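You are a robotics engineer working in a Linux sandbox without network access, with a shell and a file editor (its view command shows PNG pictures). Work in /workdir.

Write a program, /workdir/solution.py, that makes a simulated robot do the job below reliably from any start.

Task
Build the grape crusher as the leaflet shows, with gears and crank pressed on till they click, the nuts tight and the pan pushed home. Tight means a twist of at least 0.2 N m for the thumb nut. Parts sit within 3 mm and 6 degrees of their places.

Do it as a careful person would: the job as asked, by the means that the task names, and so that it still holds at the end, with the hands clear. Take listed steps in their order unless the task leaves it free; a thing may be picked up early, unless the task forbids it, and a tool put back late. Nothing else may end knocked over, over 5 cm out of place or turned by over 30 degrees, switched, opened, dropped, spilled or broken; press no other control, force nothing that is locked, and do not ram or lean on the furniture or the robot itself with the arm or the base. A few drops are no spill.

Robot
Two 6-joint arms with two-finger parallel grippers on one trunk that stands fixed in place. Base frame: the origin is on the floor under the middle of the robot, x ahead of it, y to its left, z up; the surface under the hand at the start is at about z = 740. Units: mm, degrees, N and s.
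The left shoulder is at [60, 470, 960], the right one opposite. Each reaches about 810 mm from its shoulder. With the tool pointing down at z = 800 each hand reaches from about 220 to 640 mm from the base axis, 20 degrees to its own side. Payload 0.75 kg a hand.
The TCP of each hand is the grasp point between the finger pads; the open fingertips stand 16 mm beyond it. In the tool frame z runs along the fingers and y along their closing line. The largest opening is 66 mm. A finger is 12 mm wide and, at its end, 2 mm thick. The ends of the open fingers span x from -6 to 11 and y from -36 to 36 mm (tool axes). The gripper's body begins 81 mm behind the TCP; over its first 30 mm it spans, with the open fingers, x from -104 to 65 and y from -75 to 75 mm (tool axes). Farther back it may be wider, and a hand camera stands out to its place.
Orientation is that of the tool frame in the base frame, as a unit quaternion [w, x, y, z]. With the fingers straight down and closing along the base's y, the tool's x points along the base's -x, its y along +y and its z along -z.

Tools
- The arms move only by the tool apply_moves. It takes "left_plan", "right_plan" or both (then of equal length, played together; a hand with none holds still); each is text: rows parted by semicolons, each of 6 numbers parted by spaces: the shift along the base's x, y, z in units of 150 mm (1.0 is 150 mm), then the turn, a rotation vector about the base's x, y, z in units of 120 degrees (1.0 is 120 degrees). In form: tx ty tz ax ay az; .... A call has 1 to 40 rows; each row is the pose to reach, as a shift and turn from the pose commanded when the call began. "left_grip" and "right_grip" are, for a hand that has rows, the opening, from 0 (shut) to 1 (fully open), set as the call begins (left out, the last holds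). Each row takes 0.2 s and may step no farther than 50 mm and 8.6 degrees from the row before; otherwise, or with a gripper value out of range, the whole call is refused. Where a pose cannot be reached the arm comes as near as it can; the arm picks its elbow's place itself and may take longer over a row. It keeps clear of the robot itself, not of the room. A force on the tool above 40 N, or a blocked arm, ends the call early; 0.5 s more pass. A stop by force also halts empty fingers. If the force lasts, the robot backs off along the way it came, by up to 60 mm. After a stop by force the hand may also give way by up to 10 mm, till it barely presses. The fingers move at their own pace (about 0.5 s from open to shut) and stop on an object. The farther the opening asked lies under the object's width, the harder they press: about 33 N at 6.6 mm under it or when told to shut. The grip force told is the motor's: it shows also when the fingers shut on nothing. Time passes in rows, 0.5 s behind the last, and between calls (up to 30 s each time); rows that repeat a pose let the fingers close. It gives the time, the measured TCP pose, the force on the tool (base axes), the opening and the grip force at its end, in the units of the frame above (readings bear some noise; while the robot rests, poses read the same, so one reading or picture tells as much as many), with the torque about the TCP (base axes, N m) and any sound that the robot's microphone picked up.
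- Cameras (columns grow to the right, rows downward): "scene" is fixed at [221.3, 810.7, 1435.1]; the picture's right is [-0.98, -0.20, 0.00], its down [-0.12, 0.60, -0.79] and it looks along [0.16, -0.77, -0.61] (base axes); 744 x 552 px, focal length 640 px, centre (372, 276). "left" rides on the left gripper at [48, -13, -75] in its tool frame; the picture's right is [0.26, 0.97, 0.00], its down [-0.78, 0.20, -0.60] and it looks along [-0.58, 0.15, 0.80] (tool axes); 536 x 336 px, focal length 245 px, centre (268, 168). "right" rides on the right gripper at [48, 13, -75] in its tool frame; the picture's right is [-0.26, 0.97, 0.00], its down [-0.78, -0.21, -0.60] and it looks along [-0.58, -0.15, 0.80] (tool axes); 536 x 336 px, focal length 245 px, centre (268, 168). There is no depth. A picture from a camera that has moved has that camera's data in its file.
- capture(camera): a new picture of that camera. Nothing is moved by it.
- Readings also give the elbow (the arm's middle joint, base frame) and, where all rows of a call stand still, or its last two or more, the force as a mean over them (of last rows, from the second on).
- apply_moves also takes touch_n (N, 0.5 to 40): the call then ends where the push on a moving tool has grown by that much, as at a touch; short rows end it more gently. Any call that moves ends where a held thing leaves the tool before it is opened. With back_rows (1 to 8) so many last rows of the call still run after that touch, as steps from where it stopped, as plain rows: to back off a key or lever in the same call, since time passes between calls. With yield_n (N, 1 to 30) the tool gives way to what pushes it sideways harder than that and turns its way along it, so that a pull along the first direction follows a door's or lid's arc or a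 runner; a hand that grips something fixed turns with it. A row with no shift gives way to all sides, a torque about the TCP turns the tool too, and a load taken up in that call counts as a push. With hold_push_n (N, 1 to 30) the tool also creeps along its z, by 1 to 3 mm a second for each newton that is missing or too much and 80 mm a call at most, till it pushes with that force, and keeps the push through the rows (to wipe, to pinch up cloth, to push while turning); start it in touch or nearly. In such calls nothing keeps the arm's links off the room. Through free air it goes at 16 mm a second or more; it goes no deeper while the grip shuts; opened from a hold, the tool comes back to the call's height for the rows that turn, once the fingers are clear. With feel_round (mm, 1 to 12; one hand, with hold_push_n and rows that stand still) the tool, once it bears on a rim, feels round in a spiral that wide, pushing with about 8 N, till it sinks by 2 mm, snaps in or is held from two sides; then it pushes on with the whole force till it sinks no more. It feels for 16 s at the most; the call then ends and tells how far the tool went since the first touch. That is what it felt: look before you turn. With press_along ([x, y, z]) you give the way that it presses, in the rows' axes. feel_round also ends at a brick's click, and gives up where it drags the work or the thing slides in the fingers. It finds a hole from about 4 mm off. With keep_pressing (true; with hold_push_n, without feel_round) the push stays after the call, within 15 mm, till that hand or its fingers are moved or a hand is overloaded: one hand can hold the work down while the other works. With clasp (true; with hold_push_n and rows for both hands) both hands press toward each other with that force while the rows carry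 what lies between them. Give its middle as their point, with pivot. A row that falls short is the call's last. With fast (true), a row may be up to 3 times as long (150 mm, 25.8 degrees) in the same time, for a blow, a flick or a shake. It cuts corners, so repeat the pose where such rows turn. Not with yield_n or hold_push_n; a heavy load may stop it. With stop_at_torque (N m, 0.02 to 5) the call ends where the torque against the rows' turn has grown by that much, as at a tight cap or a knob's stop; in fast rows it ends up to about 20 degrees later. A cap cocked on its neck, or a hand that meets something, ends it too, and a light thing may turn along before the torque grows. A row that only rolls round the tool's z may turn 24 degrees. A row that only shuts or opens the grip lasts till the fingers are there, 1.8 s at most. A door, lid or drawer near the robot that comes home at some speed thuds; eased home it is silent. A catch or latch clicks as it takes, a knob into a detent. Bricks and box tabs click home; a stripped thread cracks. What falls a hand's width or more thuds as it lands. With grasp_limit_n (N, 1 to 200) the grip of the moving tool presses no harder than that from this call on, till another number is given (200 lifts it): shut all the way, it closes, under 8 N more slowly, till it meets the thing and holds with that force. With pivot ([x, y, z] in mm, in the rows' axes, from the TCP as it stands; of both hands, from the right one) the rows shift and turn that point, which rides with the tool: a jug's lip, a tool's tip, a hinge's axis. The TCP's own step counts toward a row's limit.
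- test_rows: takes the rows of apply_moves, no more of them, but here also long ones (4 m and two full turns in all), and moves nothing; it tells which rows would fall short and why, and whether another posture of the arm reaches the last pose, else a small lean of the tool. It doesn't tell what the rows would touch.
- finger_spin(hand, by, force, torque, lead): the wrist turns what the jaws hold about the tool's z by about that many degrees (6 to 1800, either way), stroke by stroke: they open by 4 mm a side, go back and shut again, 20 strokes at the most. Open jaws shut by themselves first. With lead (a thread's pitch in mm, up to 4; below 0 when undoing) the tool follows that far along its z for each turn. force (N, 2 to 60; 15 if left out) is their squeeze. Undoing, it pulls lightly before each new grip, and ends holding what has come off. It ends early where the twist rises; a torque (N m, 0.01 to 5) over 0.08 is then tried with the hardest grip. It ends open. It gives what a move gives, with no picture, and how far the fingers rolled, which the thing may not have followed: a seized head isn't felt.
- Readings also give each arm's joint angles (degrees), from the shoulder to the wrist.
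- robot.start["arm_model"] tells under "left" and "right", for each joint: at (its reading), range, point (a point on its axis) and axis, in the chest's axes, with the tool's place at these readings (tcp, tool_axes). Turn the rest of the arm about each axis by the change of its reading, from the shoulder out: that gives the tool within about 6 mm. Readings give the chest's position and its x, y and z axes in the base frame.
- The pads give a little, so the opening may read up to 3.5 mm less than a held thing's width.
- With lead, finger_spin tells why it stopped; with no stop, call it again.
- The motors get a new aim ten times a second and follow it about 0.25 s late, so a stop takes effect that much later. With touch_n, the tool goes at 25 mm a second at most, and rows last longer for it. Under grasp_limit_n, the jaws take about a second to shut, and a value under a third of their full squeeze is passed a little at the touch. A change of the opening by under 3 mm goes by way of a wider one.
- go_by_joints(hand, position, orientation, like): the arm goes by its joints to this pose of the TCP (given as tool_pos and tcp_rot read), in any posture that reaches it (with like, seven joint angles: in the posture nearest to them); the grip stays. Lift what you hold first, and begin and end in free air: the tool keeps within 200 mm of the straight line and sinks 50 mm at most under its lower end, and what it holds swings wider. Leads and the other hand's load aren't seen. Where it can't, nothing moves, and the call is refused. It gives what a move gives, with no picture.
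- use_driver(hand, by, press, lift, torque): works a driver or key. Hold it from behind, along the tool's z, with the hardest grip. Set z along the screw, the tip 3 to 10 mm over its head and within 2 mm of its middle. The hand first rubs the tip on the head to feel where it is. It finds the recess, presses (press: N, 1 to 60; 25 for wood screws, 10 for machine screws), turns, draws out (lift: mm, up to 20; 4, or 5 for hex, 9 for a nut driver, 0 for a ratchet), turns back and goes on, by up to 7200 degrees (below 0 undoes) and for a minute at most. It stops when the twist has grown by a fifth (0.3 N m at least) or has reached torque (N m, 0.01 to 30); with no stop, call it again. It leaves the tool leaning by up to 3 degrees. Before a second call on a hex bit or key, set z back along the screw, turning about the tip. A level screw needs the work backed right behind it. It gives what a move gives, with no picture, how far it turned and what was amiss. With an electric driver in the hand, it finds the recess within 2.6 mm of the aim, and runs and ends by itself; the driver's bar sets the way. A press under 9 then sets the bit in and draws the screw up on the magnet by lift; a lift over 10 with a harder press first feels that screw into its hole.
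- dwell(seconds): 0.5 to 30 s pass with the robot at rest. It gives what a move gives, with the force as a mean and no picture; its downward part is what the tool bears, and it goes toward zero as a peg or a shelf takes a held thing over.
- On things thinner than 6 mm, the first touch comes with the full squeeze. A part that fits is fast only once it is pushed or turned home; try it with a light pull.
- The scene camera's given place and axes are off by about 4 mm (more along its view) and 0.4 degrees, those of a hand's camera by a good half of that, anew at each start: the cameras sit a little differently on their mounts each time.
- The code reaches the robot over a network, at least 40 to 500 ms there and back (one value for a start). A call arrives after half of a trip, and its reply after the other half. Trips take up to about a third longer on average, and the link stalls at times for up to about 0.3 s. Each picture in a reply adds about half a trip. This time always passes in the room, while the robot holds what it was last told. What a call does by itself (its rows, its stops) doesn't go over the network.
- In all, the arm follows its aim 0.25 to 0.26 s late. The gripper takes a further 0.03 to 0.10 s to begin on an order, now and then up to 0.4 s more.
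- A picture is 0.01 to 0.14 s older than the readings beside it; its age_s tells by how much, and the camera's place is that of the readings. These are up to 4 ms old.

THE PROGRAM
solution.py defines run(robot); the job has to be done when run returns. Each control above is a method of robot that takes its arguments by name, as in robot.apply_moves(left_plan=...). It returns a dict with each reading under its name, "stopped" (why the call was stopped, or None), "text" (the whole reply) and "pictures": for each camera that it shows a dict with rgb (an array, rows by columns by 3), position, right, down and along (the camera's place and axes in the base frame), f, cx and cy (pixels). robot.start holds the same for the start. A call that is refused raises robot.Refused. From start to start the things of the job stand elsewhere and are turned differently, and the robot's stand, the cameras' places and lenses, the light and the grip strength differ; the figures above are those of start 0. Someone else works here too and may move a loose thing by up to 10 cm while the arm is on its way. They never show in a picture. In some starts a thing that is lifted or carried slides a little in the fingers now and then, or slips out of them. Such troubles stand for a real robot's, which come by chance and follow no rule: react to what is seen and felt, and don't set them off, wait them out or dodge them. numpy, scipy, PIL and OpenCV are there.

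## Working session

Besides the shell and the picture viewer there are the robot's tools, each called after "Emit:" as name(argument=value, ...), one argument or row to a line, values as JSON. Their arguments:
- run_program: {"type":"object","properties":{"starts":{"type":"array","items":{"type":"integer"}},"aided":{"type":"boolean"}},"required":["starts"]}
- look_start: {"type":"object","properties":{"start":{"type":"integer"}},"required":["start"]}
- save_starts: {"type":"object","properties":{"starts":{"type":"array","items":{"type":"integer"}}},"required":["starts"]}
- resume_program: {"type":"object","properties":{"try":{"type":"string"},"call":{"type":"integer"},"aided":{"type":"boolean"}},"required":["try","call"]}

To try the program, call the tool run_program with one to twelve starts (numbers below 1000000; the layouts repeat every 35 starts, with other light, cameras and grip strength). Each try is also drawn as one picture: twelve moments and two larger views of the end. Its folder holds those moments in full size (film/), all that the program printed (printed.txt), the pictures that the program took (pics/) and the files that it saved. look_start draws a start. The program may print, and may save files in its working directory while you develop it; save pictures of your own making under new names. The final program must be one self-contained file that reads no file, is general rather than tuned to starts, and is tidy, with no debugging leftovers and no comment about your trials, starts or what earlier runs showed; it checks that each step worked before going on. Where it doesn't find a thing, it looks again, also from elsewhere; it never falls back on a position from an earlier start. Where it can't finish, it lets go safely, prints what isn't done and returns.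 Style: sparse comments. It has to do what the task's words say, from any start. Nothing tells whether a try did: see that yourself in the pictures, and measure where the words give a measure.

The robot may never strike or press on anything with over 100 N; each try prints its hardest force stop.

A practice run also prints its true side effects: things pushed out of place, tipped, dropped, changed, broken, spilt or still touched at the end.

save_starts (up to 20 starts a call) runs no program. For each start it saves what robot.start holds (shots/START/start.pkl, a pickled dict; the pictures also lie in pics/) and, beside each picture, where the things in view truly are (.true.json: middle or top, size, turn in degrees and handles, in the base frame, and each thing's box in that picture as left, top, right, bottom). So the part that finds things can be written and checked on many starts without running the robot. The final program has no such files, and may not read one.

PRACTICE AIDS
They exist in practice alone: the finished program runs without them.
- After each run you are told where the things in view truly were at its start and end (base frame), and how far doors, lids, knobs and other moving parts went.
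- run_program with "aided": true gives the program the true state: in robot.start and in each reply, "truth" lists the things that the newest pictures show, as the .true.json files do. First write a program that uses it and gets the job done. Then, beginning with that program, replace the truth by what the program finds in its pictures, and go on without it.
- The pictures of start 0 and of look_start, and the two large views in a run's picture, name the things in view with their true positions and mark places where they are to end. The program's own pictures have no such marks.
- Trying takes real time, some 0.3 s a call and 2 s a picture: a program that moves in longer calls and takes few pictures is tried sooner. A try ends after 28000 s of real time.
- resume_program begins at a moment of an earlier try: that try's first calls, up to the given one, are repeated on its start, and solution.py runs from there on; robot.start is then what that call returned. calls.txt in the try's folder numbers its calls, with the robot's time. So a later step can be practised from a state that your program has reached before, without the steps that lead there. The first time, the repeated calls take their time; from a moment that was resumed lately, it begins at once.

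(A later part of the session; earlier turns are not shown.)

```bash
cd /workdir; cat src/i_loose.py src/x_dev.py src/t8.py
```

```text
# ---------------------------------------------------------------- the loose parts

ROLLERS, GEARS = ('short roller', 'long roller'), ('yellow gear', 'red gear')
COUNT = {**dict.fromkeys(SHAPES, 1), 'bar': 2, 'nut': 4, 'block': 4}
ALIKE = [(k,) for k in SHAPES if k not in ('nut', 'block')] + [('nut', 'block')]
NEAR = {**dict.fromkeys(SHAPES, 190), 'hopper': 270, 'pan': 240, 'bar': 225, 'nut': 150, 'block': 150}
SIDES_UP = {'hopper': [(Z, 180)], 'pan': [(Z, 360)], 'bar': [(Z, 180), (-Z, 180), (X, 360)],
            'block': [(Z, 180), (-Z, 180), (X, 360), (Y, 360)], 'nut': [(Z, 1), (-Z, 1), (X, 360), (unit([-5, 0, 6.4]), 360)],
            'crank': [(unit([-9, 0, 1]), 360), (unit([0, 25, 1]), 360), (unit([0, -25, 1]), 360)],
            **dict.fromkeys(ROLLERS, [(Z, 360)]), **dict.fromkeys(GEARS, [(-X, 30), (unit([0, 0.268, 1]), 360)])}
OUTLINE = {**dict.fromkeys(SHAPES, 400), 'hopper': 1000, 'pan': 650, 'bar': 820, 'block': 190, 'nut': 140, 'crank': 260}
FOOT = {'hopper': ((57, 90), 30), 'pan': ((50, 45), 30), 'bar': ((7, 88), 14), 'nut': ((11, 11), 18), 'crank': ((16, 16), 30),
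        **dict.fromkeys(ROLLERS, ((40, 20), 20)), **dict.fromkeys(GEARS, ((17, 17), 24))}
ENDS = {'pan': Shape([box(-73.6, -51, -8, 8, -7, 7)], 2), **{k: Shape(SHAPES[k].solids[2:], 2) for k in ROLLERS}}


def ramp(v, a, b):
    return np.clip((v - a) / (b - a), 0, 1)


def likeness(kind, light, blue, purple):
    """How much a colour is like that of a kind of part."""
    if kind in ('nut', 'yellow gear'):
        return ramp(purple, -0.1, -0.35)
    if kind == 'red gear':
        return ramp(purple, 0.7, 1.1)
    if kind == 'block':
        return ramp(blue, 0.1, 0.3) * ramp(light, -0.9, -0.5)
    if kind == 'bar':
        return ramp(blue, 0.05, 0.25) * ramp(light, -0.3, -0.7)
    return ramp(blue, 0.08, 0.25)


def odd_turns(kind, R):
    """How a part may be turned that leans on something; a bar rolls about its length."""
    if kind == 'bar':
        return [rot(Z, a) @ R @ rot(Y, b) for a in (-2, 0, 2) for b in range(0, 360, 12)]
    n = 220 if kind == 'nut' else 110
    z, a = 1 - (2 * np.arange(n) + 1) / n, np.arange(n) * 2.39996
    ups = np.c_[np.sqrt(1 - z * z) * np.cos(a), np.sqrt(1 - z * z) * np.sin(a), z]
    return [onto(X if kind in GEARS else Z, up) @ rot(Z, a) for up in ups for a in range(0, {'block': 180, 'crank': 360}.get(kind, 1), 20)]


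class Seeker(Finder):
    """Finds the loose parts and how they lie."""

    def laid(self, shape, R, place):
        """The pose of a shape let down on what is under a place."""
        T = pose(R, np.r_[place[:2], 0] - R @ shape.mid)
        P = put(T, shape.dots)
        return shifted(T, Z * (self.ground(P) - P[:, 2]).max())

    def merit(self, kind, fit):
        """How well a fit's edges and colours agree with its views."""
        inside, outside = [[0]], [[0]]
        for sight in fit.sights:
            view = sight.view
            if len(sight.i) > 8:
                mask = view.cover([(sight.shape, fit.T)]).astype(np.uint8)
                like = likeness(kind, *self.tints(view))
                inside.append(like[(mask > 0) & view.free])
                outside.append(like[(cv2.dilate(mask, disc(5)) > cv2.dilate(mask, disc(1))) & view.free])
        usual = sum(OUTLINE[kind] * s.view.f / norm(s.view.eye - fit.T[:3, 3]) * s.share for s in fit.sights) + 20
        fit.colour = np.concatenate(inside).mean() - np.concatenate(outside).mean()
        P = put(fit.T, SHAPES[kind].dots)
        afloat = abs((P[:, 2] - self.ground(P)).min())
        return (fit.support - 0.4) * math.sqrt(fit.size / usual) + 0.3 * fit.colour - 0.015 * np.clip(afloat - 2, 0, 8)

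    def headed(self, fit, others):
        """The fit or the one turned end for end, whichever has the handle or the shaft's tip in sight; its clue tells how clearly."""
        shape, views = SHAPES[fit.kind], [s.view for s in fit.sights]
        turned = Fit(shape, views, fit.T @ pose(rot(Z, 180)), spread(1, 1), others=others)
        turned.kind, turned.merit = fit.kind, self.merit(fit.kind, turned)
        clues = [[Sight(v, ENDS[fit.kind], T, others + [(shape, T)]) for v in views] for T in (fit.T, turned.T)]
        clue = sum(sign * s.share * (s.terms(T, 1.4)[2] - 0.45) for sign, T, sights in zip((1, -1), (fit.T, turned.T), clues) for s in sights)
        fit = fit if clue > 0 else turned
        fit.clue = abs(clue)
        return fit

    def lying(self, kind, views, place, others, reach=9, yaws=None, keep=6, thorough=True):
        """Fits a part that lies near a place; yaws is a footprint's heading, if that is known."""
        shape, guesses = SHAPES[kind], []
        for up, period in SIDES_UP[kind]:
            headings = np.arange(0, period, 15 if shape.radius < 30 else 6)
            if yaws is not None:
                headings = [yaws + a + b for a in range(0, period, 180) for b in (-3, 0, 3)]
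            guesses += [self.laid(shape, rot(Z, a) @ onto(up, Z), place) for a in headings]
        fit = self.best(kind, views, guesses, reach, others, keep)
        level = np.ptp(self.ground(fit.T[:3, 3] + ring(2, 0, shape.radius + 4))) == 0
        if thorough and (shape.radius < 45 or kind == 'bar') and fit.support > 0.35 and (fit.support < 0.7 or not level):
            other = self.best(kind, views, [self.laid(shape, R, fit.T[:3, 3]) for R in odd_turns(kind, fit.T[:3, :3])], 9, others, 16)
            fit = other if other.merit > fit.merit + 0.02 else fit
        return self.headed(fit, others) if kind in ENDS else fit

    def best(self, kind, views, guesses, reach, others, keep):
        shape = SHAPES[kind]
        scale = np.mean([v.f / norm(v.eye - guesses[0][:3, 3]) for v in views])
        blur = 3 if shape.radius > 30 else 2 if scale > 1.2 else 1
        steps = np.arange(-reach, reach + 0.1, reach / math.ceil(reach * scale / blur / 1.3))
        guesses = rank(shape, views, guesses, lattice(steps, steps, [-6, -3, 0, 3]), blur, others)[:keep]
        sigmas = (5, 4, 3, 2.4, 2, 1.4, 1, 0.8, 0.8) if blur == 3 else (2.4, 2, 1.4, 1.4, 1, 1, 0.8, 0.8, 0.8)
        fits = [Fit(shape, views, T, spread([5, 4, 5] if kind == 'bar' else 10, 4, T[:3, :3]), sigmas, others) for T in guesses]
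        for fit in fits:
            fit.kind, fit.merit, fit.clue = kind, self.merit(kind, fit), 1
        return max(fits, key=lambda f: f.merit)

    def spot(self, kinds, views, count):
        """The likeliest parts of some kinds in some views, among what no known thing explains."""
        def paint(view):
            like = np.max([likeness(k, *self.tints(view)) for k in kinds], 0)
            return like if len(kinds) == 1 else 0.6 * like + 0.5 * cv2.GaussianBlur(view.edge_power()[0], (0, 0), 1.5)

        def cloth(view):
            _, blue, purple = self.tints(view)
            return (blue > 0.6) | (purple < -0.25)

        kind, others, z = kinds[0], self.around(), self.ground(np.dstack([GRID, GRID[..., 0]])) + 10
        hidden = [(t.shape, t.T) for t in self.things if t.state != 'held' and not t.kind.endswith('board')]
        votes = self.mosaic(views, z, hidden, paint) * (GRID[..., 0] > self.frame.T[0, 3] + EDGE) * (GRID[..., 1] > self.wall)
        if len(kinds) > 1:
            patches = cv2.morphologyEx((self.mosaic(views, z, hidden, cloth) > 0.35).astype(np.uint8), cv2.MORPH_CLOSE, disc(7))
            votes *= 1 - 0.8 * cv2.dilate(cv2.erode(patches, disc(8)), disc(18))
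        half, rim = FOOT[kind]
        yaws, fits = [0] if half[0] == half[1] else range(0, 180, 3 if kind == 'bar' else 10), []
        for score, T in footprints(votes, np.array(half), yaws, rim, count):
            T = self.laid(SHAPES[kind], T[:3, :3], T[:3, 3])
            clear = {v: Sight(v, SHAPES[kind], T, others).share * (v.eye[2] - TABLE) / norm(v.eye - T[:3, 3]) ** 2 for v in views}
            good = [v for v in sorted(views, key=lambda v: -clear[v])[:3] if clear[v] > 0.4 * max(clear.values())]
            if score > 0.12 and good:
                reach, yaw = 7 if kind == 'nut' else 30 if kind == 'pan' else 24, rvec(T[:3, :3])[2] if kind == 'bar' else None
                fit = max((self.lying(k, good, put(T, SHAPES[kind].mid), others, reach, yaw, 4, False) for k in kinds), key=lambda f: f.merit)
                fits.append((fit.merit + 0.4 * score, fit))
        return [fit for _, fit in sorted(fits, key=lambda f: -f[0])]

    def inspect(self, kinds, T, thing=None):
        """Takes two close looks at a place and fits the part that lies there, if one does."""
        shape, views = SHAPES[kinds[0]], []
        middle = put(T, shape.mid)
        for _ in range(2):
            views.append(self.look_at(middle, NEAR[kinds[0]], None, views, [thing], 60, min(shape.radius, 45)))
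        self.refresh(*views)
        reach = 12 if shape.radius < 30 else 36 if 'bar' in kinds else 24
        fit = max((self.lying(k, views, middle, self.around(thing), reach) for k in kinds), key=lambda f: f.merit)
        if (fit.merit < 0.5 or fit.clue < 0.25) and fit.support > 0.5:
            views.append(self.look_at(put(fit.T, shape.mid), NEAR[kinds[0]], None, views, [thing], 45, min(shape.radius, 45)))
            fit = max((self.lying(k, views, put(fit.T, shape.mid), self.around(thing), reach) for k in kinds), key=lambda f: f.merit)
        return fit if fit.merit > (0.3 if fit.kind == 'bar' else 0.42) and fit.support > 0.55 else None

    def missing(self, kinds):
        return [k for k in kinds for _ in range(COUNT[k] - sum(t.kind == k for t in self.things))]

    def gather(self, views):
        """Adds the missing parts that these views show; a doubtful one gets a closer look."""
        def known(fit):
            return any(t.kind in COUNT and norm(t.T[:3, 3] - fit.T[:3, 3]) < 16 for t in self.things if t.state != 'held')

        for kinds in ALIKE:
            for fit in self.spot(kinds, views, 2 * len(self.missing(kinds)) + 4) if self.missing(kinds) else ():
                if self.missing(kinds) and fit.merit > 0.1 and not known(fit):
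                    if fit.merit < 0.5 or fit.kind not in self.missing(kinds):
                        fit = self.inspect(kinds, fit.T)
                    if fit and fit.kind in self.missing(kinds) and not known(fit):
                        self.add(fit.kind, SHAPES[fit.kind], fit.T, None, 'loose')

    def recover(self, place):
        """Looks for missing parts round a place, then all over the table."""
        place, views = np.r_[place[:2], TABLE + 10], []
        for attempt in range(5):
            if not self.missing(COUNT):
                return
            if attempt < 3:
                views.append(self.look_at(place, 330, None, views, (), 68, 70))
            self.gather(views if attempt < 3 else self.survey([]))
        if self.missing(COUNT):
            raise Trouble('not found: ' + ', '.join(self.missing(COUNT)))

    def take_stock(self):
        self.begin()
        self.gather(self.views)
        for _ in range(2):
            if self.missing(COUNT):
                self.gather(self.survey([]))
        self.leaflet.put_at(self.leaflet.T)
        self.stocked, self.views = True, []

import pickle, time as _time
_LOG = open('log.txt', 'w')
def say(*a):
    _LOG.write(' '.join(np.array2string(np.asarray(x), precision=2, suppress_small=True) if isinstance(x, np.ndarray) else '%.2f' % x if isinstance(x, float) else str(x) for x in a) + '\n'); _LOG.flush()
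_N = [0]
TRUTH = {}
_snap, _call = Bench.view_of, Link.call
def _view_of(self, arm, picture):
    v = _snap(self, arm, picture); v.n = _N[0]; _N[0] += 1
    pickle.dump(dict(pic={k: picture[k] for k in ('position', 'right', 'down', 'along', 'f', 'cx', 'cy')}, rgb=cv2.imencode('.png', v.rgb[..., ::-1])[1], hand=arm.h, q=arm.q, width=arm.width, x=self.cal.x.copy(), base=dict(self.cal.base),
        things=[(t.kind, t.state, t.T) for t in self.things], hold=(arm.held.kind, arm.hold) if arm.held else None, time=self.link.last['time'], truth=self.link.truth), open('v%03d.pkl' % v.n, 'wb'))
    say('  view', v.n, arm.h, 't', float(self.link.last['time']), 'call', self.link.n)
    return v
Bench.view_of = _view_of
Link.n, Link.truth = 0, None
def _linkcall(self, name, **k):
    r = _call(self, name, **k); self.n += 1
    if 'truth' in r: self.truth = r['truth']
    if r.get('stopped'): say('  STOP', name, r['stopped'][:150])
    for line in r['text'].split('\n'):
        if 'out of reach' in line or line.startswith('heard'): say('  TEXT', self.n, line[:250])
    return r
Link.call = _linkcall
_add = Calibration.add
def _caladd(self, view, name, fit):
    T = self.expect(view, name)[0]; _add(self, view, name, fit)
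    say('    cal', name, 'sup', float(fit.support), 'size', int(fit.size), 'strain', float(fit.strain), gap(fit.T, T))
Calibration.add = _caladd

def _trace(cls, name, show=None):
    f = getattr(cls, name)
    def g(self, *a, **k):
        t0 = _time.time()
        try: r = f(self, *a, **k)
        except Trouble as e:
            say('  !', name, e); raise
        if show: say(' ', name, *show(self, r, *a), '(%.1fs cpu-wall)' % (_time.time() - t0) if _time.time() - t0 > 3 and name == 'best_plan' else '')
        return r
    setattr(cls, name, g)
def _leg(g): return '%s:%s/w%d/l%d' % (g.station.role, g.arm.h[0], g.width, angle(g.T[:3, 2], -Z)) + '/tw%d' % norm(g.station.twist) * bool(g.station.twist.any())
_trace(Planner, 'best_plan', lambda s, r, t, *a: (t.kind, t.state, t.T[:3, 3], float(r[1]), [(_leg(a), _leg(b)) for a, b in r[0] or []]))
_trace(Seeker, 'inspect', lambda s, r, k, T, *a: (k, T[:3, 3], '->', *((r.kind, r.T[:3, 3], r.T[2, :3], float(r.merit), float(r.support), 'clue', float(r.clue)) if r else ())))
_trace(Handler, 'close_on', lambda s, r, arm, t, P, G, w: (t.kind, 'width', arm.width, 'of', w, 'miss', gap(arm.T, P @ G)[3:]))

_see = Handler.see_hold
def _see_hold(self, arm, view, *a):
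    H = arm.hold
    fit = _see(self, arm, view, *a)
    if not fit: say('  ! see_hold fails, width', arm.width); return fit
    say('    hold', arm.held.kind, 'sup', float(fit.support), 'size', int(fit.size), 'change', gap(arm.hold, H), 'width', arm.width) if fit.support < 0.55 or np.abs(gap(arm.hold, H)).max() > 2 else 0; return fit
Handler.see_hold = _see_hold
_fin = Fitter.frame_in
def _frame_in(self, view, *a):
    F = _fin(self, view, *a); say('    frame', gap(F, self.frame.T)) if np.abs(gap(F, self.frame.T)).max() > 1.5 or np.abs(gap(F, self.frame.T)).max() < 1e-6 else 0; return F
Fitter.frame_in = _frame_in
for _n in ('set_down', 'regain', 'hand_over'): _trace(Handler, _n, lambda s, r, *a: ('done t', float(s.link.last['time'])))
def checkpoint(b, name):
    say('== checkpoint', name, 'call', b.link.n, 't', float(b.link.last['time']))
    st = dict(prior=b.cal.prior, cal=(b.cal.x, b.cal.cov, b.cal.seen, b.cal.base), wood=b.wood, wall=b.wall, n=b.link.n,
              things=[{k: v for k, v in t.__dict__.items() if k not in ('cal', 'shape')} for t in b.things],
              arms={h: {k: (b.things.index(v) if k == 'held' and v else v) for k, v in a.__dict__.items() if k not in ('cal', 'link', 'dice')} for h, a in b.arms.items()})
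    pickle.dump(st, open('ck_%s.pkl' % name, 'wb'))
    pickle.dump(st['cal'], open('cal.pkl', 'wb'))
def restore(b, st):
    b.cal.x, b.cal.cov, b.cal.seen, b.cal.base = st['cal']; b.wood, b.wall, b.views = st['wood'], st['wall'], []
    b.cal.prior = st.get('prior', b.cal.prior)
    for d in st['things']:
        t = b.add(d['kind'], {**SHAPES, **FIXTURES, 'leaflet': LEAFLET}[d['kind']], d['local']); t.__dict__.update(d)
    b.frame = [t for t in b.things if t.kind == 'frame'][0]
    for h, d in st['arms'].items():
        b.arms[h].__dict__.update(d)
        b.arms[h].inside = b.arms[h].bound = None
        if d['held'] is not None: b.arms[h].held = b.things[d['held']]
        b.arms[h].read()
    b.link.n, b.stocked = st['n'], True
    b.models = {h: type('V', (View,), {})(dict(rgb=np.zeros((336, 536, 3), np.uint8), f=245., cx=268., cy=168., position=np.zeros(3), right=X, down=Y, along=Z)) for h in SIDE}
#--
_MOVES = open('moves.pkl', 'wb')
_send = Arm.send
def _armsend(self, aims, grip=None, free=True, **k):
    q0, a0, band = self.q.copy(), self.aim.copy(), self.band(self.q)
    r = _send(self, aims, grip, free, **k)
    pickle.dump(dict(h=self.h, q0=q0, a0=a0, q=self.q, aim=self.aim, aims=aims, F=self.force, M=self.torque, free=free, k=k, stop=r, held=self.held and self.held.kind, band=band, n=self.link.n, width=self.width), _MOVES); _MOVES.flush()
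    return r
Arm.send = _armsend
def truth(*a):
    try: return _truth(*a)
    except Exception: return 'T?'
def _truth(b, name, place=None):
    held = [a.T[:3, 3] for a in b.arms.values() if a.held]
    near = put(b.frame.T, place) if place is not None else held[0] if held else b.frame.T[:3, 3]
    T = [t for t in b.link.truth or [] if name.split()[-1] in t['name'] and 'board' not in t['name'] and norm(np.array(t['centre']) - near) < 70]
    fr = [t for t in b.link.truth or [] if 'frame' in t['name']]
    if fr: TRUTH['frame'] = np.array(fr[0]['centre']) + [13, 0, -71]
    t = min(T, key=lambda t: norm(np.array(t['centre']) - near), default=None)
    return 'T%s y%d t%d' % (np.round(t['centre'] - TRUTH.get('frame', b.frame.T[:3, 3])).astype(int).tolist(), t['yaw'], t.get('tilt')) if t else ''
def resumed(robot):
    import base64
    b = Builder(robot); restore(b, pickle.loads(base64.b64decode(STATE))); return b

class TimeUp(BaseException): pass
def report(b, e):
    import traceback
    if isinstance(e, Trouble): say('TROUBLE', b.now, e)
    else: say('CRASH', b.now, traceback.format_exc())
    if b.link.last['time'] > b.limit: raise TimeUp
def run(robot):
    import resource
    b = Builder(robot)
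    steps = [(n.replace('finding the parts', 'stock').replace(' roller', '').replace(' gear', '').replace(' ', ''), s) for n, s in b.steps()]
    names, first = [n for n, _ in steps], 0
    b.limit = globals().get('LIMIT', 1e9)
    if 'STATE' in globals() and robot.start['time'] > 1:
        import base64; restore(b, pickle.loads(base64.b64decode(STATE))); first = names.index(AFTER) + 1; b.limit = globals().get('LIMIT2', 1e9)
    only = 'nut%d' % (1 + int(abs(robot.start['left_tool_pos'][0]) * 10) % 4)
    try:
        for name, step in steps[first:]:
            if name in globals().get('SKIP', ()) or globals().get('ONE_NUT') and name.startswith('nut') and name != only: continue
            b.now = name
            if b.attempt(step, globals().get('TRIES', 8)): say('GAVE UP', name); break
            checkpoint(b, name)
            if name == globals().get('UNTIL') or b.link.last['time'] > b.limit: return
        b.now = 'withdraw'; b.attempt(b.withdraw, 3)
    except TimeUp: say('TIME UP')
    finally: say('RSS', resource.getrusage(resource.RUSAGE_SELF).ru_maxrss // 1024, 'cpu', float(_time.process_time()))
```

```bash
cd /workdir; for d in runs/039_*; do echo $d $(grep RSS $d/log.txt) $(grep checkpoint $d/log.txt | tail -1) $(stat -c %y $d/log.txt | cut -c12-19) views $(ls $d/v*.pkl | wc -l); done; ls runs/039_start43 | grep -v '^v[0-9]' ; cat tools/sm.sh tools/lg.sh tools/off.py; cat tools/ed.py
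```

```text
runs/039_start43 RSS 209 cpu 105.65 == checkpoint lastcheck call 736 t 1287.30 06:29:34 views 162
runs/039_start50 RSS 205 cpu 47.84 == checkpoint pan call 124 t 194.10 05:59:49 views 47
runs/039_start53 RSS 206 cpu 127.07 == checkpoint nut2 call 1111 t 1765.50 06:42:23 views 217
runs/039_start54 RSS 207 cpu 83.01 == checkpoint block3 call 307 t 559.40 06:07:58 views 78
runs/039_start56 RSS 215 cpu 118.02 == checkpoint nut1 call 895 t 1721.10 06:42:06 views 186
runs/039_start57 RSS 208 cpu 126.72 == checkpoint lastcheck call 603 t 1113.60 06:26:51 views 150
runs/039_start58 RSS 206 cpu 136.78 == checkpoint nut1 call 957 t 1795.20 06:41:34 views 206
runs/039_start59 RSS 211 cpu 105.98 == checkpoint lastcheck call 832 t 1517.90 06:37:17 views 181
runs/039_start64 RSS 208 cpu 90.39 == checkpoint block3 call 304 t 524.00 06:07:19 views 79
runs/039_start65 RSS 208 cpu 68.31 == checkpoint yellow call 586 t 810.00 06:16:12 views 146
runs/039_start68 RSS 209 cpu 131.48 == checkpoint nut1 call 965 t 1728.40 06:42:16 views 202
runs/039_start69 RSS 206 cpu 111.27 == checkpoint crank call 1207 t 1714.50 06:41:45 views 249
cal.pkl
calls.txt
ck_bar1.pkl
ck_bar2.pkl
ck_block1.pkl
ck_block2.pkl
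ck_block3.pkl
ck_block4.pkl
ck_crank.pkl
ck_hopper.pkl
ck_lastcheck.pkl
ck_long.pkl
ck_nut4.pkl
ck_pan.pkl
ck_red.pkl
ck_short.pkl
ck_stock.pkl
ck_yellow.pkl
film
film.png
log.txt
moves.pkl
pics
printed.txt
solution.py
#!/bin/bash
# sm.sh NNN : one line of steps per start, then its troubles
for d in /workdir/runs/$1_start*; do echo -n "${d##*_}: "; grep -h "== checkpoint" $d/log.txt | awk '{printf "%s@%d ", $3, $7}'; echo; grep -h "TROUBLE\|GAVE\|CRASH\|TIME UP" $d/log.txt | cut -c1-${W:-110} | uniq -c | sed 's/^ */    /'; done
#!/bin/bash
# lg.sh dir [from-checkpoint]
sed -n "/== checkpoint ${2:-stock}/,\$p" /workdir/runs/$1/log.txt | grep -v "^  view\|    cal " | cut -c1-${W:-230}
exec(open('/workdir/tools/dev2.py').read())
def say(*a): print(*a)
def leg(g): return '%s:%s/w%d/lean%d' % (g.station.role, g.arm.h[0], g.width, angle(g.T[:3, 2], -Z))
_x=open('/workdir/src/x_dev.py').read(); exec(_x[_x.index('def restore'):].split('\n#--')[0])
class Still(Exception): pass
def offline(f):
    st=pickle.load(open(f,'rb')); start={}
    for h,d in st['arms'].items():
        T=fk(h,d['q']); x,y,z,w=Rotation.from_matrix(T[:3,:3]).as_quat()
        start.update({h+'_tcp_rot':[w,x,y,z],h+'_tool_pos':T[:3,3],h+'_joint angles':np.insert(d['q'],2,0),h+'_force':[0,0,0],h+'_wrist_torque':[0,0,0],h+'_gripper_width':d['width']})
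    R=type('R',(),dict(start=start))(); b=Builder(R); restore(b,st)
    for a in b.arms.values():
        def follow(path,*x,a=a,**k): a.q=np.array(path[-1]); print('  follow',a.h,len(path),a.T[:3,3])
        a.follow=follow; a.set_posture=lambda q:None
    return b
def sub(f, a, b, n=1):
    f = '/workdir/src/' + f + '.py'; s = open(f).read()
    assert a in s, (f, a)
    open(f, 'w').write(s.replace(a, b, n))
def between(f, a, z, b):
    f = '/workdir/src/' + f + '.py'; s = open(f).read(); i = s.index(a); j = s.index(z, i) if z else len(s)
    open(f, 'w').write(s[:i] + b + s[j:])
```

```bash
cd /workdir; cat src/d_view.py | sed -n 60,219p
```

```text
                A, B = Q[ahead, None], Q[None, ~ahead]
                cut = A + (B - A) * (A[..., 2:] - 5) / (A[..., 2:] - B[..., 2:])
                uv = np.clip(self.pixel(np.vstack([Q[ahead], cut.reshape(-1, 3)])), -3e4, 3e4)
                cv2.fillConvexPoly(mask, cv2.convexHull(np.rint(uv * 8).astype(np.int32)), 1, shift=3)
        return (cv2.dilate(mask, disc(grow)) if grow else mask) > 0

    def set_fingers(self, tool, width):
        self.fingers = [(FINGER, tool @ L) for L in jaws(width)]
        mask = self.cover(self.fingers).astype(np.uint8)
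        self.free = cv2.dilate(mask, disc(3)) == 0
        self.beside = self.free | (cv2.erode(mask, disc(3)) > 0)

    def place(self, T):
        change = T @ inv(self.T)
        self.T, self.fingers = T, [(s, change @ F) for s, F in self.fingers]

    def edge_power(self):
        """How surely each pixel lies on an edge, and twice the direction across it."""
        gx, gy = (cv2.Sobel(self.img, cv2.CV_32F, k, 1 - k, scale=0.2) for k in (1, 0))
        xx, yy, xy = (gx * gx).sum(2), (gy * gy).sum(2), (gx * gy).sum(2)
        size = np.sqrt((xx + yy) / (self.img.mean(2) / 200 + 0.15))
        return size ** 2 / (size ** 2 + 16.0 ** 2) * (size > 0.75 * cv2.dilate(size, disc(1))) * self.beside, np.arctan2(2 * xy, xx - yy)

    @lru_cache(12)
    def edge_maps(self, blur):
        """For eight directions, how much more edge there is near each pixel than is usual around it."""
        (power, way), maps = self.edge_power(), []
        for k in range(8):
            e = (power * np.maximum(np.cos(way - k * np.pi / 4), 0) ** 3).astype(np.float32)
            e = cv2.GaussianBlur(cv2.dilate(e, disc(blur)), (0, 0), 0.4 + 0.4 * blur)
            maps.append(np.rint(120 * (e - 0.6 * cv2.GaussianBlur(e, (0, 0), 3 + 3 * blur))).astype(np.int8))
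        return np.array(maps)


def disc(r):
    return cv2.getStructuringElement(cv2.MORPH_ELLIPSE, (2 * r + 1, 2 * r + 1))


def jaws(width):
    return [at(0, width / 2, 0), pose(np.diag([1, -1, 1.0]), [0, -width / 2, 0])]


def find_edges(view, uv, normal, reach, mask=None):
    """Along each normal, the offsets in pixels and the strengths of the three strongest steps in colour."""
    s = np.arange(-reach - 1.5, reach + 1.6, 0.5)
    line = uv[:, None] + normal[:, None] * s[:, None]
    side = normal[:, None, ::-1] * [1, -1]
    strip = sum(view.sample(line + side * k) for k in (-1.2, 0, 1.2)) / 3
    step = np.linalg.norm(strip[:, 3:] - strip[:, :-3], axis=2)
    step /= np.sqrt((strip[:, 3:] + strip[:, :-3]).mean(2) / 200 + 0.15)
    a, b, c = step[:, :-2], step[:, 1:-1], step[:, 2:]
    where = (s[2:-3] + 0.25) + 0.25 * (a - c) / np.minimum(a - 2 * b + c, -1e-6)
    peak = (b > a) & (b >= c) & view.clear(line[:, 2:-3], mask)
    power = np.where(peak, b * b / (b * b + 14.0 ** 2) * (0.7 + 0.3 * np.minimum(b / 60, 1)), 0)
    best = np.argsort(-power, axis=1)[:, :3]
    return np.clip(np.take_along_axis(where, best, 1), -99, 99), np.take_along_axis(power, best, 1)


def nearest_edge(error, power, sigma):
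    """Each sample's likely edge offset, and how far to trust it."""
    like = power ** 2 * np.exp(-0.5 * (error / sigma) ** 2)
    total = like.sum(1)
    return (like * error).sum(1) / (total + 1e-12), total / (total + 0.08)


class Sight:
    """The edge samples of a shape that a view shows."""

    def __init__(self, view, shape, T, others=(), near=False):
        self.view, self.shape = view, shape
        self.mask = view.beside if near else view.free
        i, outline = shape.seen(put(inv(T), view.eye))
        Q = put(inv(view.T) @ T, shape.P[i])
        ok = (Q[:, 2] > 8) & view.clear(view.pixel(Q), self.mask)
        self.whole = max(shape.length[i].sum(), 1e-6)
        for other, U in list(others) + (view.fingers if near else []):
            to, centre = put(T, shape.mid) - view.eye, put(U, other.mid) - view.eye
            miss = centre - to * np.clip(centre @ to / (to @ to), 0, 1)
            if ok.any() and norm(miss) < shape.radius + other.radius:
                ok[ok] = ~other.hides(put(inv(U), view.eye), put(inv(U) @ T, shape.P[i[ok]]), 0.5 if other is FINGER else -0.6)
        self.i, self.outline = i[ok], outline[ok]
        self.share = shape.length[self.i].sum() / self.whole

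    def lines(self, T):
        """Each sample's place in the camera's frame, its pixel, its normal and its length in pixels."""
        C = inv(self.view.T) @ T
        Q = put(C, self.shape.P[self.i])
        uv = self.view.pixel(Q)
        along = (self.view.pixel(Q + 0.1 * self.shape.T[self.i] @ C[:3, :3].T) - uv) * 10
        return Q, uv, unit(along)[:, ::-1] * [1, -1], np.linalg.norm(along, axis=1) * self.shape.length[self.i]

    def terms(self, T, sigma):
        """Normal equations for a change of pose, the share of the edges that are found, and their length in pixels."""
        if len(self.i) < 4:
            return np.zeros((6, 6)), np.zeros(6), 0.0, 0.0
        view = self.view
        Q, uv, n, size = self.lines(T)
        error, trust = nearest_edge(*find_edges(view, uv, n, max(3, round(2.5 * sigma)), self.mask), sigma)
        a = (np.c_[n, -(n * Q[:, :2]).sum(1) / Q[:, 2]] * view.f / Q[:, 2:]) @ view.T[:3, :3].T
        J = np.hstack([np.cross(self.shape.P[self.i] @ T[:3, :3].T, a) * math.pi / 180, a])
        size = np.minimum(size, 14) * np.where(self.outline, 1, 0.6)
        w = trust * size / (8 * sigma ** 2)
        return J.T @ (J * w[:, None]), J.T @ (w * error), trust @ size / size.sum(), size.sum()

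    def scores(self, T, shifts, blur):
        """How well these edges lie on the picture's after each shift in pixels."""
        if len(self.i) < 8:
            return np.zeros(len(shifts))
        _, uv, n, size = self.lines(T)
        size = np.minimum(size, 14) * np.where(self.outline, 1, 0.6)
        pick = np.searchsorted(np.cumsum(size), (np.arange(100) + 0.5) / 100 * size.sum())
        k = np.rint(np.arctan2(n[pick, 1], n[pick, 0]) * 8 / np.pi).astype(int) % 8
        u, v = (np.clip(np.rint(uv[pick, j, None] + shifts[:, j]).astype(int), 0, end - 1) for j, end in enumerate((self.view.w, self.view.h)))
        return self.view.edge_maps(blur)[k[:, None], v, u].mean(0) / 120


def lattice(*axes):
    return np.stack(np.meshgrid(*axes, indexing='ij'), -1).reshape(-1, len(axes)).astype(float)


def rank(shape, views, guesses, shifts, blur, others=(), near=False):
    """The guesses, each moved by the shift that suits all views best, the likeliest first."""
    middle = put(guesses[0], shape.mid)
    cloud = middle + lattice(*[np.linspace(-1, 1, 5) * shape.radius] * 2, [0, shape.radius / 3])
    before = [[(o, U) for o, U in others if o.hides(put(inv(U), v.eye), put(inv(U), cloud), -0.6).any()] for v in views]
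    pixels = [v.project(middle + shifts) - v.project(middle) for v in views]
    found = []
    for T in guesses:
        sights = [Sight(v, shape, T, o, near) for v, o in zip(views, before)]
        score = sum(s.scores(T, uv, blur) * s.share for s, uv in zip(sights, pixels)) / (sum(s.share for s in sights) + 0.1)
        found.append((score.max(), shifted(T, shifts[score.argmax()])))
    return [T for _, T in sorted(found, key=lambda f: -f[0])]


class Fit:
    """A shape's pose fitted to the edges in some views, from a guess with covariance doubt."""

    def __init__(self, shape, views, T, doubt, sigmas=(3, 2, 1.4, 1, 0.8, 0.8), others=(), near=False, prior=None, slack=spread(0.12, 0.3)):
        prior = T if prior is None else prior
        loose, own = np.linalg.inv(doubt), slack
        offsets = np.zeros((len(views), 6))
        for n, sigma in enumerate(sigmas):
            if n % 3 == 0:
                sights = [Sight(v, shape, T, others, near) for v in views]
            terms = [s.terms(moved(T, d), sigma) for s, d in zip(sights, offsets)]
            soft = [np.linalg.inv(np.eye(6) + t[0] @ own) for t in terms]
            pulls = [t[1] + t[0] @ d for t, d in zip(terms, offsets)]
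            self.info = sum(S @ t[0] for S, t in zip(soft, terms))
            pull = sum(S @ g for S, g in zip(soft, pulls))
            step = np.linalg.solve(self.info + loose, pull + loose @ gap(prior, T))
            offsets = np.array([own @ S @ (g - t[0] @ step) for S, g, t in zip(soft, pulls, terms)])
            self.pull = pull - self.info @ step
            T = moved(T, step)
        self.T, self.doubt = T, np.linalg.inv(self.info + loose)
        self.size = sum(t[3] for t in terms)
        self.support = sum(t[2] * t[3] for t in terms) / max(self.size, 1e-6)
        self.share = max(s.share for s in sights)
        self.sights = sights
        d = gap(T, prior)
        self.strain = d @ loose @ d
```

```bash
cd /workdir; W=170 tools/lg.sh 039_start50 pan | head -40; cat /tmp/d30.py; cat tools/dev2.py; cat tools/sv.py
```

```text
== checkpoint pan call 124 t 194.10
  inspect ('block',) [368.63  69.36 755.63] -> block [370.17  68.2  758.12] [-0.18 -0.52  0.84] 0.62 0.79 clue 1.00 
  best_plan block loose [370.17  68.2  758.12] 10.78 [('start:r/w27/l45/tw12', 'goal:r/w27/l48')] 
  close_on block width 27.00 of 27.80 miss [ 1.16  1.42 -0.15] 
    hold block sup 0.76 size 345 change [ 2.45 -7.87 -1.62  1.03  0.85 -1.77] width 27.00
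  best_plan block held [370.65  68.1  760.53] inf [] 
TROUBLE block1 no grasp gets a block to its place
  regain done t 221.10 
  best_plan block held [370.65  68.1  760.53] inf [] 
TROUBLE block1 no grasp gets a block to its place
  regain done t 221.10 
  best_plan block held [370.65  68.1  760.53] inf [] 
TROUBLE block1 no grasp gets a block to its place
  regain done t 221.10 
  best_plan block held [370.65  68.1  760.53] inf [] 
TROUBLE block1 no grasp gets a block to its place
  regain done t 221.10 
  best_plan block held [370.65  68.1  760.53] inf [] 
TROUBLE block1 no grasp gets a block to its place
  regain done t 221.10 
  best_plan block held [370.65  68.1  760.53] inf [] 
TROUBLE block1 no grasp gets a block to its place
GAVE UP block1
  best_plan block held [370.65  68.1  760.53] inf [] 
TROUBLE withdraw no grasp gets a block to its place
  regain done t 221.10 
  best_plan block held [370.65  68.1  760.53] inf [] 
TROUBLE withdraw no grasp gets a block to its place
  regain done t 221.10 
  best_plan block held [370.65  68.1  760.53] inf [] 
TROUBLE withdraw no grasp gets a block to its place
RSS 205 cpu 47.84
exec(open('/workdir/tools/off.py').read())
def leg(g): return '%s:%s/w%d/l%d' % (g.station.role, g.arm.h[0], g.width, angle(g.T[:3, 2], -Z)) + '/tw%d' % norm(g.station.twist) * bool(g.station.twist.any())
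def show(b,t,goals):
    t0=time.time(); legs,p=b.best_plan(t,goals); print(' ',t.kind,t.T[:3,3],t.T[2,:3],round(p,2),[(leg(a),leg(c)) for a,c in legs or []],'%.1fs'%(time.time()-t0), legs and b.cal.joints(legs[0][0].arm.h,legs[0][0].T))
def bgoals(b,x,y): return [b.goal(at(x, y, z), (131 - z) * Z, cost) for z, cost in ((98, 0), (107, 3), (113, 6), (117.8, 10))]
if __name__=='__main__':
  for d in ('039_start54','039_start64','037_start41','037_start48'):
    b=offline('/workdir/runs/%s/ck_block3.pkl'%d)
    t=[t for t in b.things if t.kind=='block' and t.state!='built'][0]
    if d.endswith('41'): t.local[1,3]=20.28
    show(b,t,bgoals(b,-50,-21))
    for a in b.arms.values(): a.settle=lambda *x,**k:None
    if not np.isfinite(b.grasp_price(t)):
        try: b.nudge(t)
        except Trouble as e: print(e)
import pickle,sys,os,glob,time
sys.path.insert(0,'/workdir/tools')
for _f in sorted(glob.glob('/workdir/src/[a-n]_*.py')): exec(compile(open(_f).read(),_f,'exec'))
from PIL import Image, ImageDraw
from scipy.optimize import least_squares
np.set_printoptions(precision=2,suppress=True,linewidth=170)
def qmat(q): return Rotation.from_quat([q[1],q[2],q[3],q[0]]).as_matrix()
def load(f):
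    r=pickle.load(open(f,'rb')); v=View(r); v.rec=r; v.name=f.split('/')[-1][:-4]; v.T0=v.T.copy()
    if r['cam']!='scene':
        h=r['cam']; v.hand=h; v.width=r['read'][h+'_gripper_width']; v.q=np.delete(r['read'][h+'_joint angles'],2)
        v.read=pose(qmat(r['read'][h+'_tcp_rot']),r['read'][h+'_tool_pos'])
    return v
_s=open('/workdir/tools/dev.py').read()
exec(_s[_s.index('def overlay'):_s.index('def quickmask')]); exec(_s[_s.index('def multifit'):])
def crop_at(v,items,P,half,s):
    u,w=np.rint(v.project(P)).astype(int); return overlay(v,items,s,(u-half,w-half,u+half,w+half),v.w==536)
def shapefit(build,P0,views,T,sched,fixed=(),step=2,pw=.3,doubt=None,slack=(.15,.4),others=(),verbose=True):
    "build(p)->(solids,marks); one pose, per-view slack"
    ks=[k for k in P0 if k not in fixed]; p=dict(P0); T0=T.copy(); K=len(ks); off=np.zeros((len(views),6))
    L=np.linalg.inv(spread(5,5) if doubt is None else doubt); S=np.linalg.inv(spread(*slack))
    for sg in sched:
        so,mk=build(p); sh=Shape(so,step,mk)
        def pts(x):
            q=dict(p); q.update(zip(ks,x)); so,mk=build(q); V=np.vstack(list(so)+[m for m,_ in mk]); return V[sh.a]*(1-sh.t)+V[sh.b]*sh.t
        x0=np.array([p[k] for k in ks],float); dP=np.array([(pts(x0+.01*e)-sh.P)/.01 for e in np.eye(K)]).reshape(K,len(sh.P),3)
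        N=K+6+6*len(views); H=np.zeros((N,N)); g=np.zeros(N); rs=[]
        for j,v in enumerate(views):
            U=moved(T,off[j]); s=Sight(v,sh,U,others); b=slice(K+6+6*j,K+12+6*j); H[b,b]+=S; g[b]-=S@off[j]
            if len(s.i)<5: rs.append(0); continue
            Q,uv,n,size=s.lines(U); e,tr=nearest_edge(*find_edges(v,uv,n,max(3,round(2.5*sg))),sg)
            a=(np.c_[n,-(n*Q[:,:2]).sum(1)/Q[:,2]]*v.f/Q[:,2:])@v.T[:3,:3].T
            Jp=np.hstack([np.cross(sh.P[s.i]@U[:3,:3].T,a)*math.pi/180,a]); Jk=np.einsum('kni,ni->nk',dP[:,s.i],a@U[:3,:3])
            J=np.hstack([Jk,Jp,Jp]); w=tr*np.minimum(size,14)*np.where(s.outline,1,.6)/(8*sg**2); ix=np.r_[np.arange(K+6),K+6+6*j+np.arange(6)]
            H[np.ix_(ix,ix)]+=J.T@(J*w[:,None]); g[ix]+=J.T@(w*e); rs.append(tr@size/size.sum())
        H[:K,:K]+=np.eye(K)*pw**2*(1 if sg<3.5 else 10); H[K:K+6,K:K+6]+=L; g[K:K+6]+=L@gap(T0,T)
        dx=np.linalg.solve(H,g)
        for k,d_ in zip(ks,dx): p[k]+=d_
        T=moved(T,dx[K:K+6]); off+=dx[K+6:].reshape(-1,6)
    if verbose: print({k:round(float(v),1) for k,v in p.items()},np.array(rs),gap(T,T0))
    so,mk=build(p); return p,Shape(so,step,mk),[moved(T,d) for d in off],T
def getter(p): return lambda s:[p[k] for k in s.split()]
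SCH=(6,5,4,4,3,3,2,2,1.5,1.5,1,1,.8,.8,.7,.7,.7)

def loadv(f, cal=None):
    "a view saved by x_dev; cal = the calibration to place it with (else the one at the time)"
    r=pickle.load(open(f,'rb')); pic=dict(r['pic'],rgb=cv2.imdecode(r['rgb'],1)[...,::-1]); v=View(pic); v.rec=r; v.name=f.split('/')[-1][:-4]
    v.hand,v.q,v.width=r['hand'],r['q'],r['width']
    if cal is None:
        cal=Calibration(); cal.x=r['x']; cal.base=r['base']
    v.cal=cal; v.T=cal.camera(v.hand,v.q); v.set_fingers(cal.tool(v.hand,v.q),v.width); return v
def loadcal(d):
    c=Calibration(); c.x,c.cov,c.seen,c.base=pickle.load(open(d+'/cal.pkl','rb')); return c
def bench(d,cls=None,calfile=True,k=-1):
    "an offline bench with the views of a run"
    b=(cls or Finder).__new__(cls or Finder); fs=sorted(glob.glob(d+'/v*.pkl'))
    b.cal=loadcal(d); b.things=[]; b.wood={}; b.wall=b.cal.fixture("frame")[1,3]+WALL; b.all=[loadv(f,b.cal) for f in fs]; return b
"sv.py dir n1 n2 ... : sheet of saved views with the believed things drawn"
exec(open('/workdir/tools/dev2.py').read())
d=sys.argv[1]; ims=[]; plain='-p' in sys.argv; s=float(os.environ.get('S',1.3))
ALL={**SHAPES,**FIXTURES,'leaflet':LEAFLET}
for n in [a for a in sys.argv[2:] if a!='-p']:
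    v=loadv('/workdir/runs/%s/v%03d.pkl'%(d,int(n))); r=v.rec
    items=[(ALL[k],T) for k,st,T in r['things'] if st!='held' and k in SHAPES]
    if r['hold']: items.append((SHAPES[r['hold'][0]],v.cal.tool(v.hand,v.q)@r['hold'][1]))
    im=cv2.resize(v.rgb,None,fx=s,fy=s,interpolation=cv2.INTER_CUBIC)
    if not plain:
        for sh,T in items:
            i,_=sh.seen(put(inv(T),v.eye)); P=put(T,sh.P[i]); P=P[put(inv(v.T),P)[:,2]>10]
            for u,w in (v.project(P)+.5)*s-.5:
                if 0<=u<im.shape[1]-1 and 0<=w<im.shape[0]-1: im[int(round(w)),int(round(u))]=(255,0,255)
    im=np.ascontiguousarray(im[::-1,::-1]); cv2.putText(im,str(n),(5,20),0,.6,(255,255,0),2); ims.append(im)
c=int(os.environ.get('C',2))
while len(ims)%c: ims.append(ims[0]*0)
Image.fromarray(np.vstack([np.hstack(ims[i:i+c]) for i in range(0,len(ims),c)])).save('/tmp/o.png')
```

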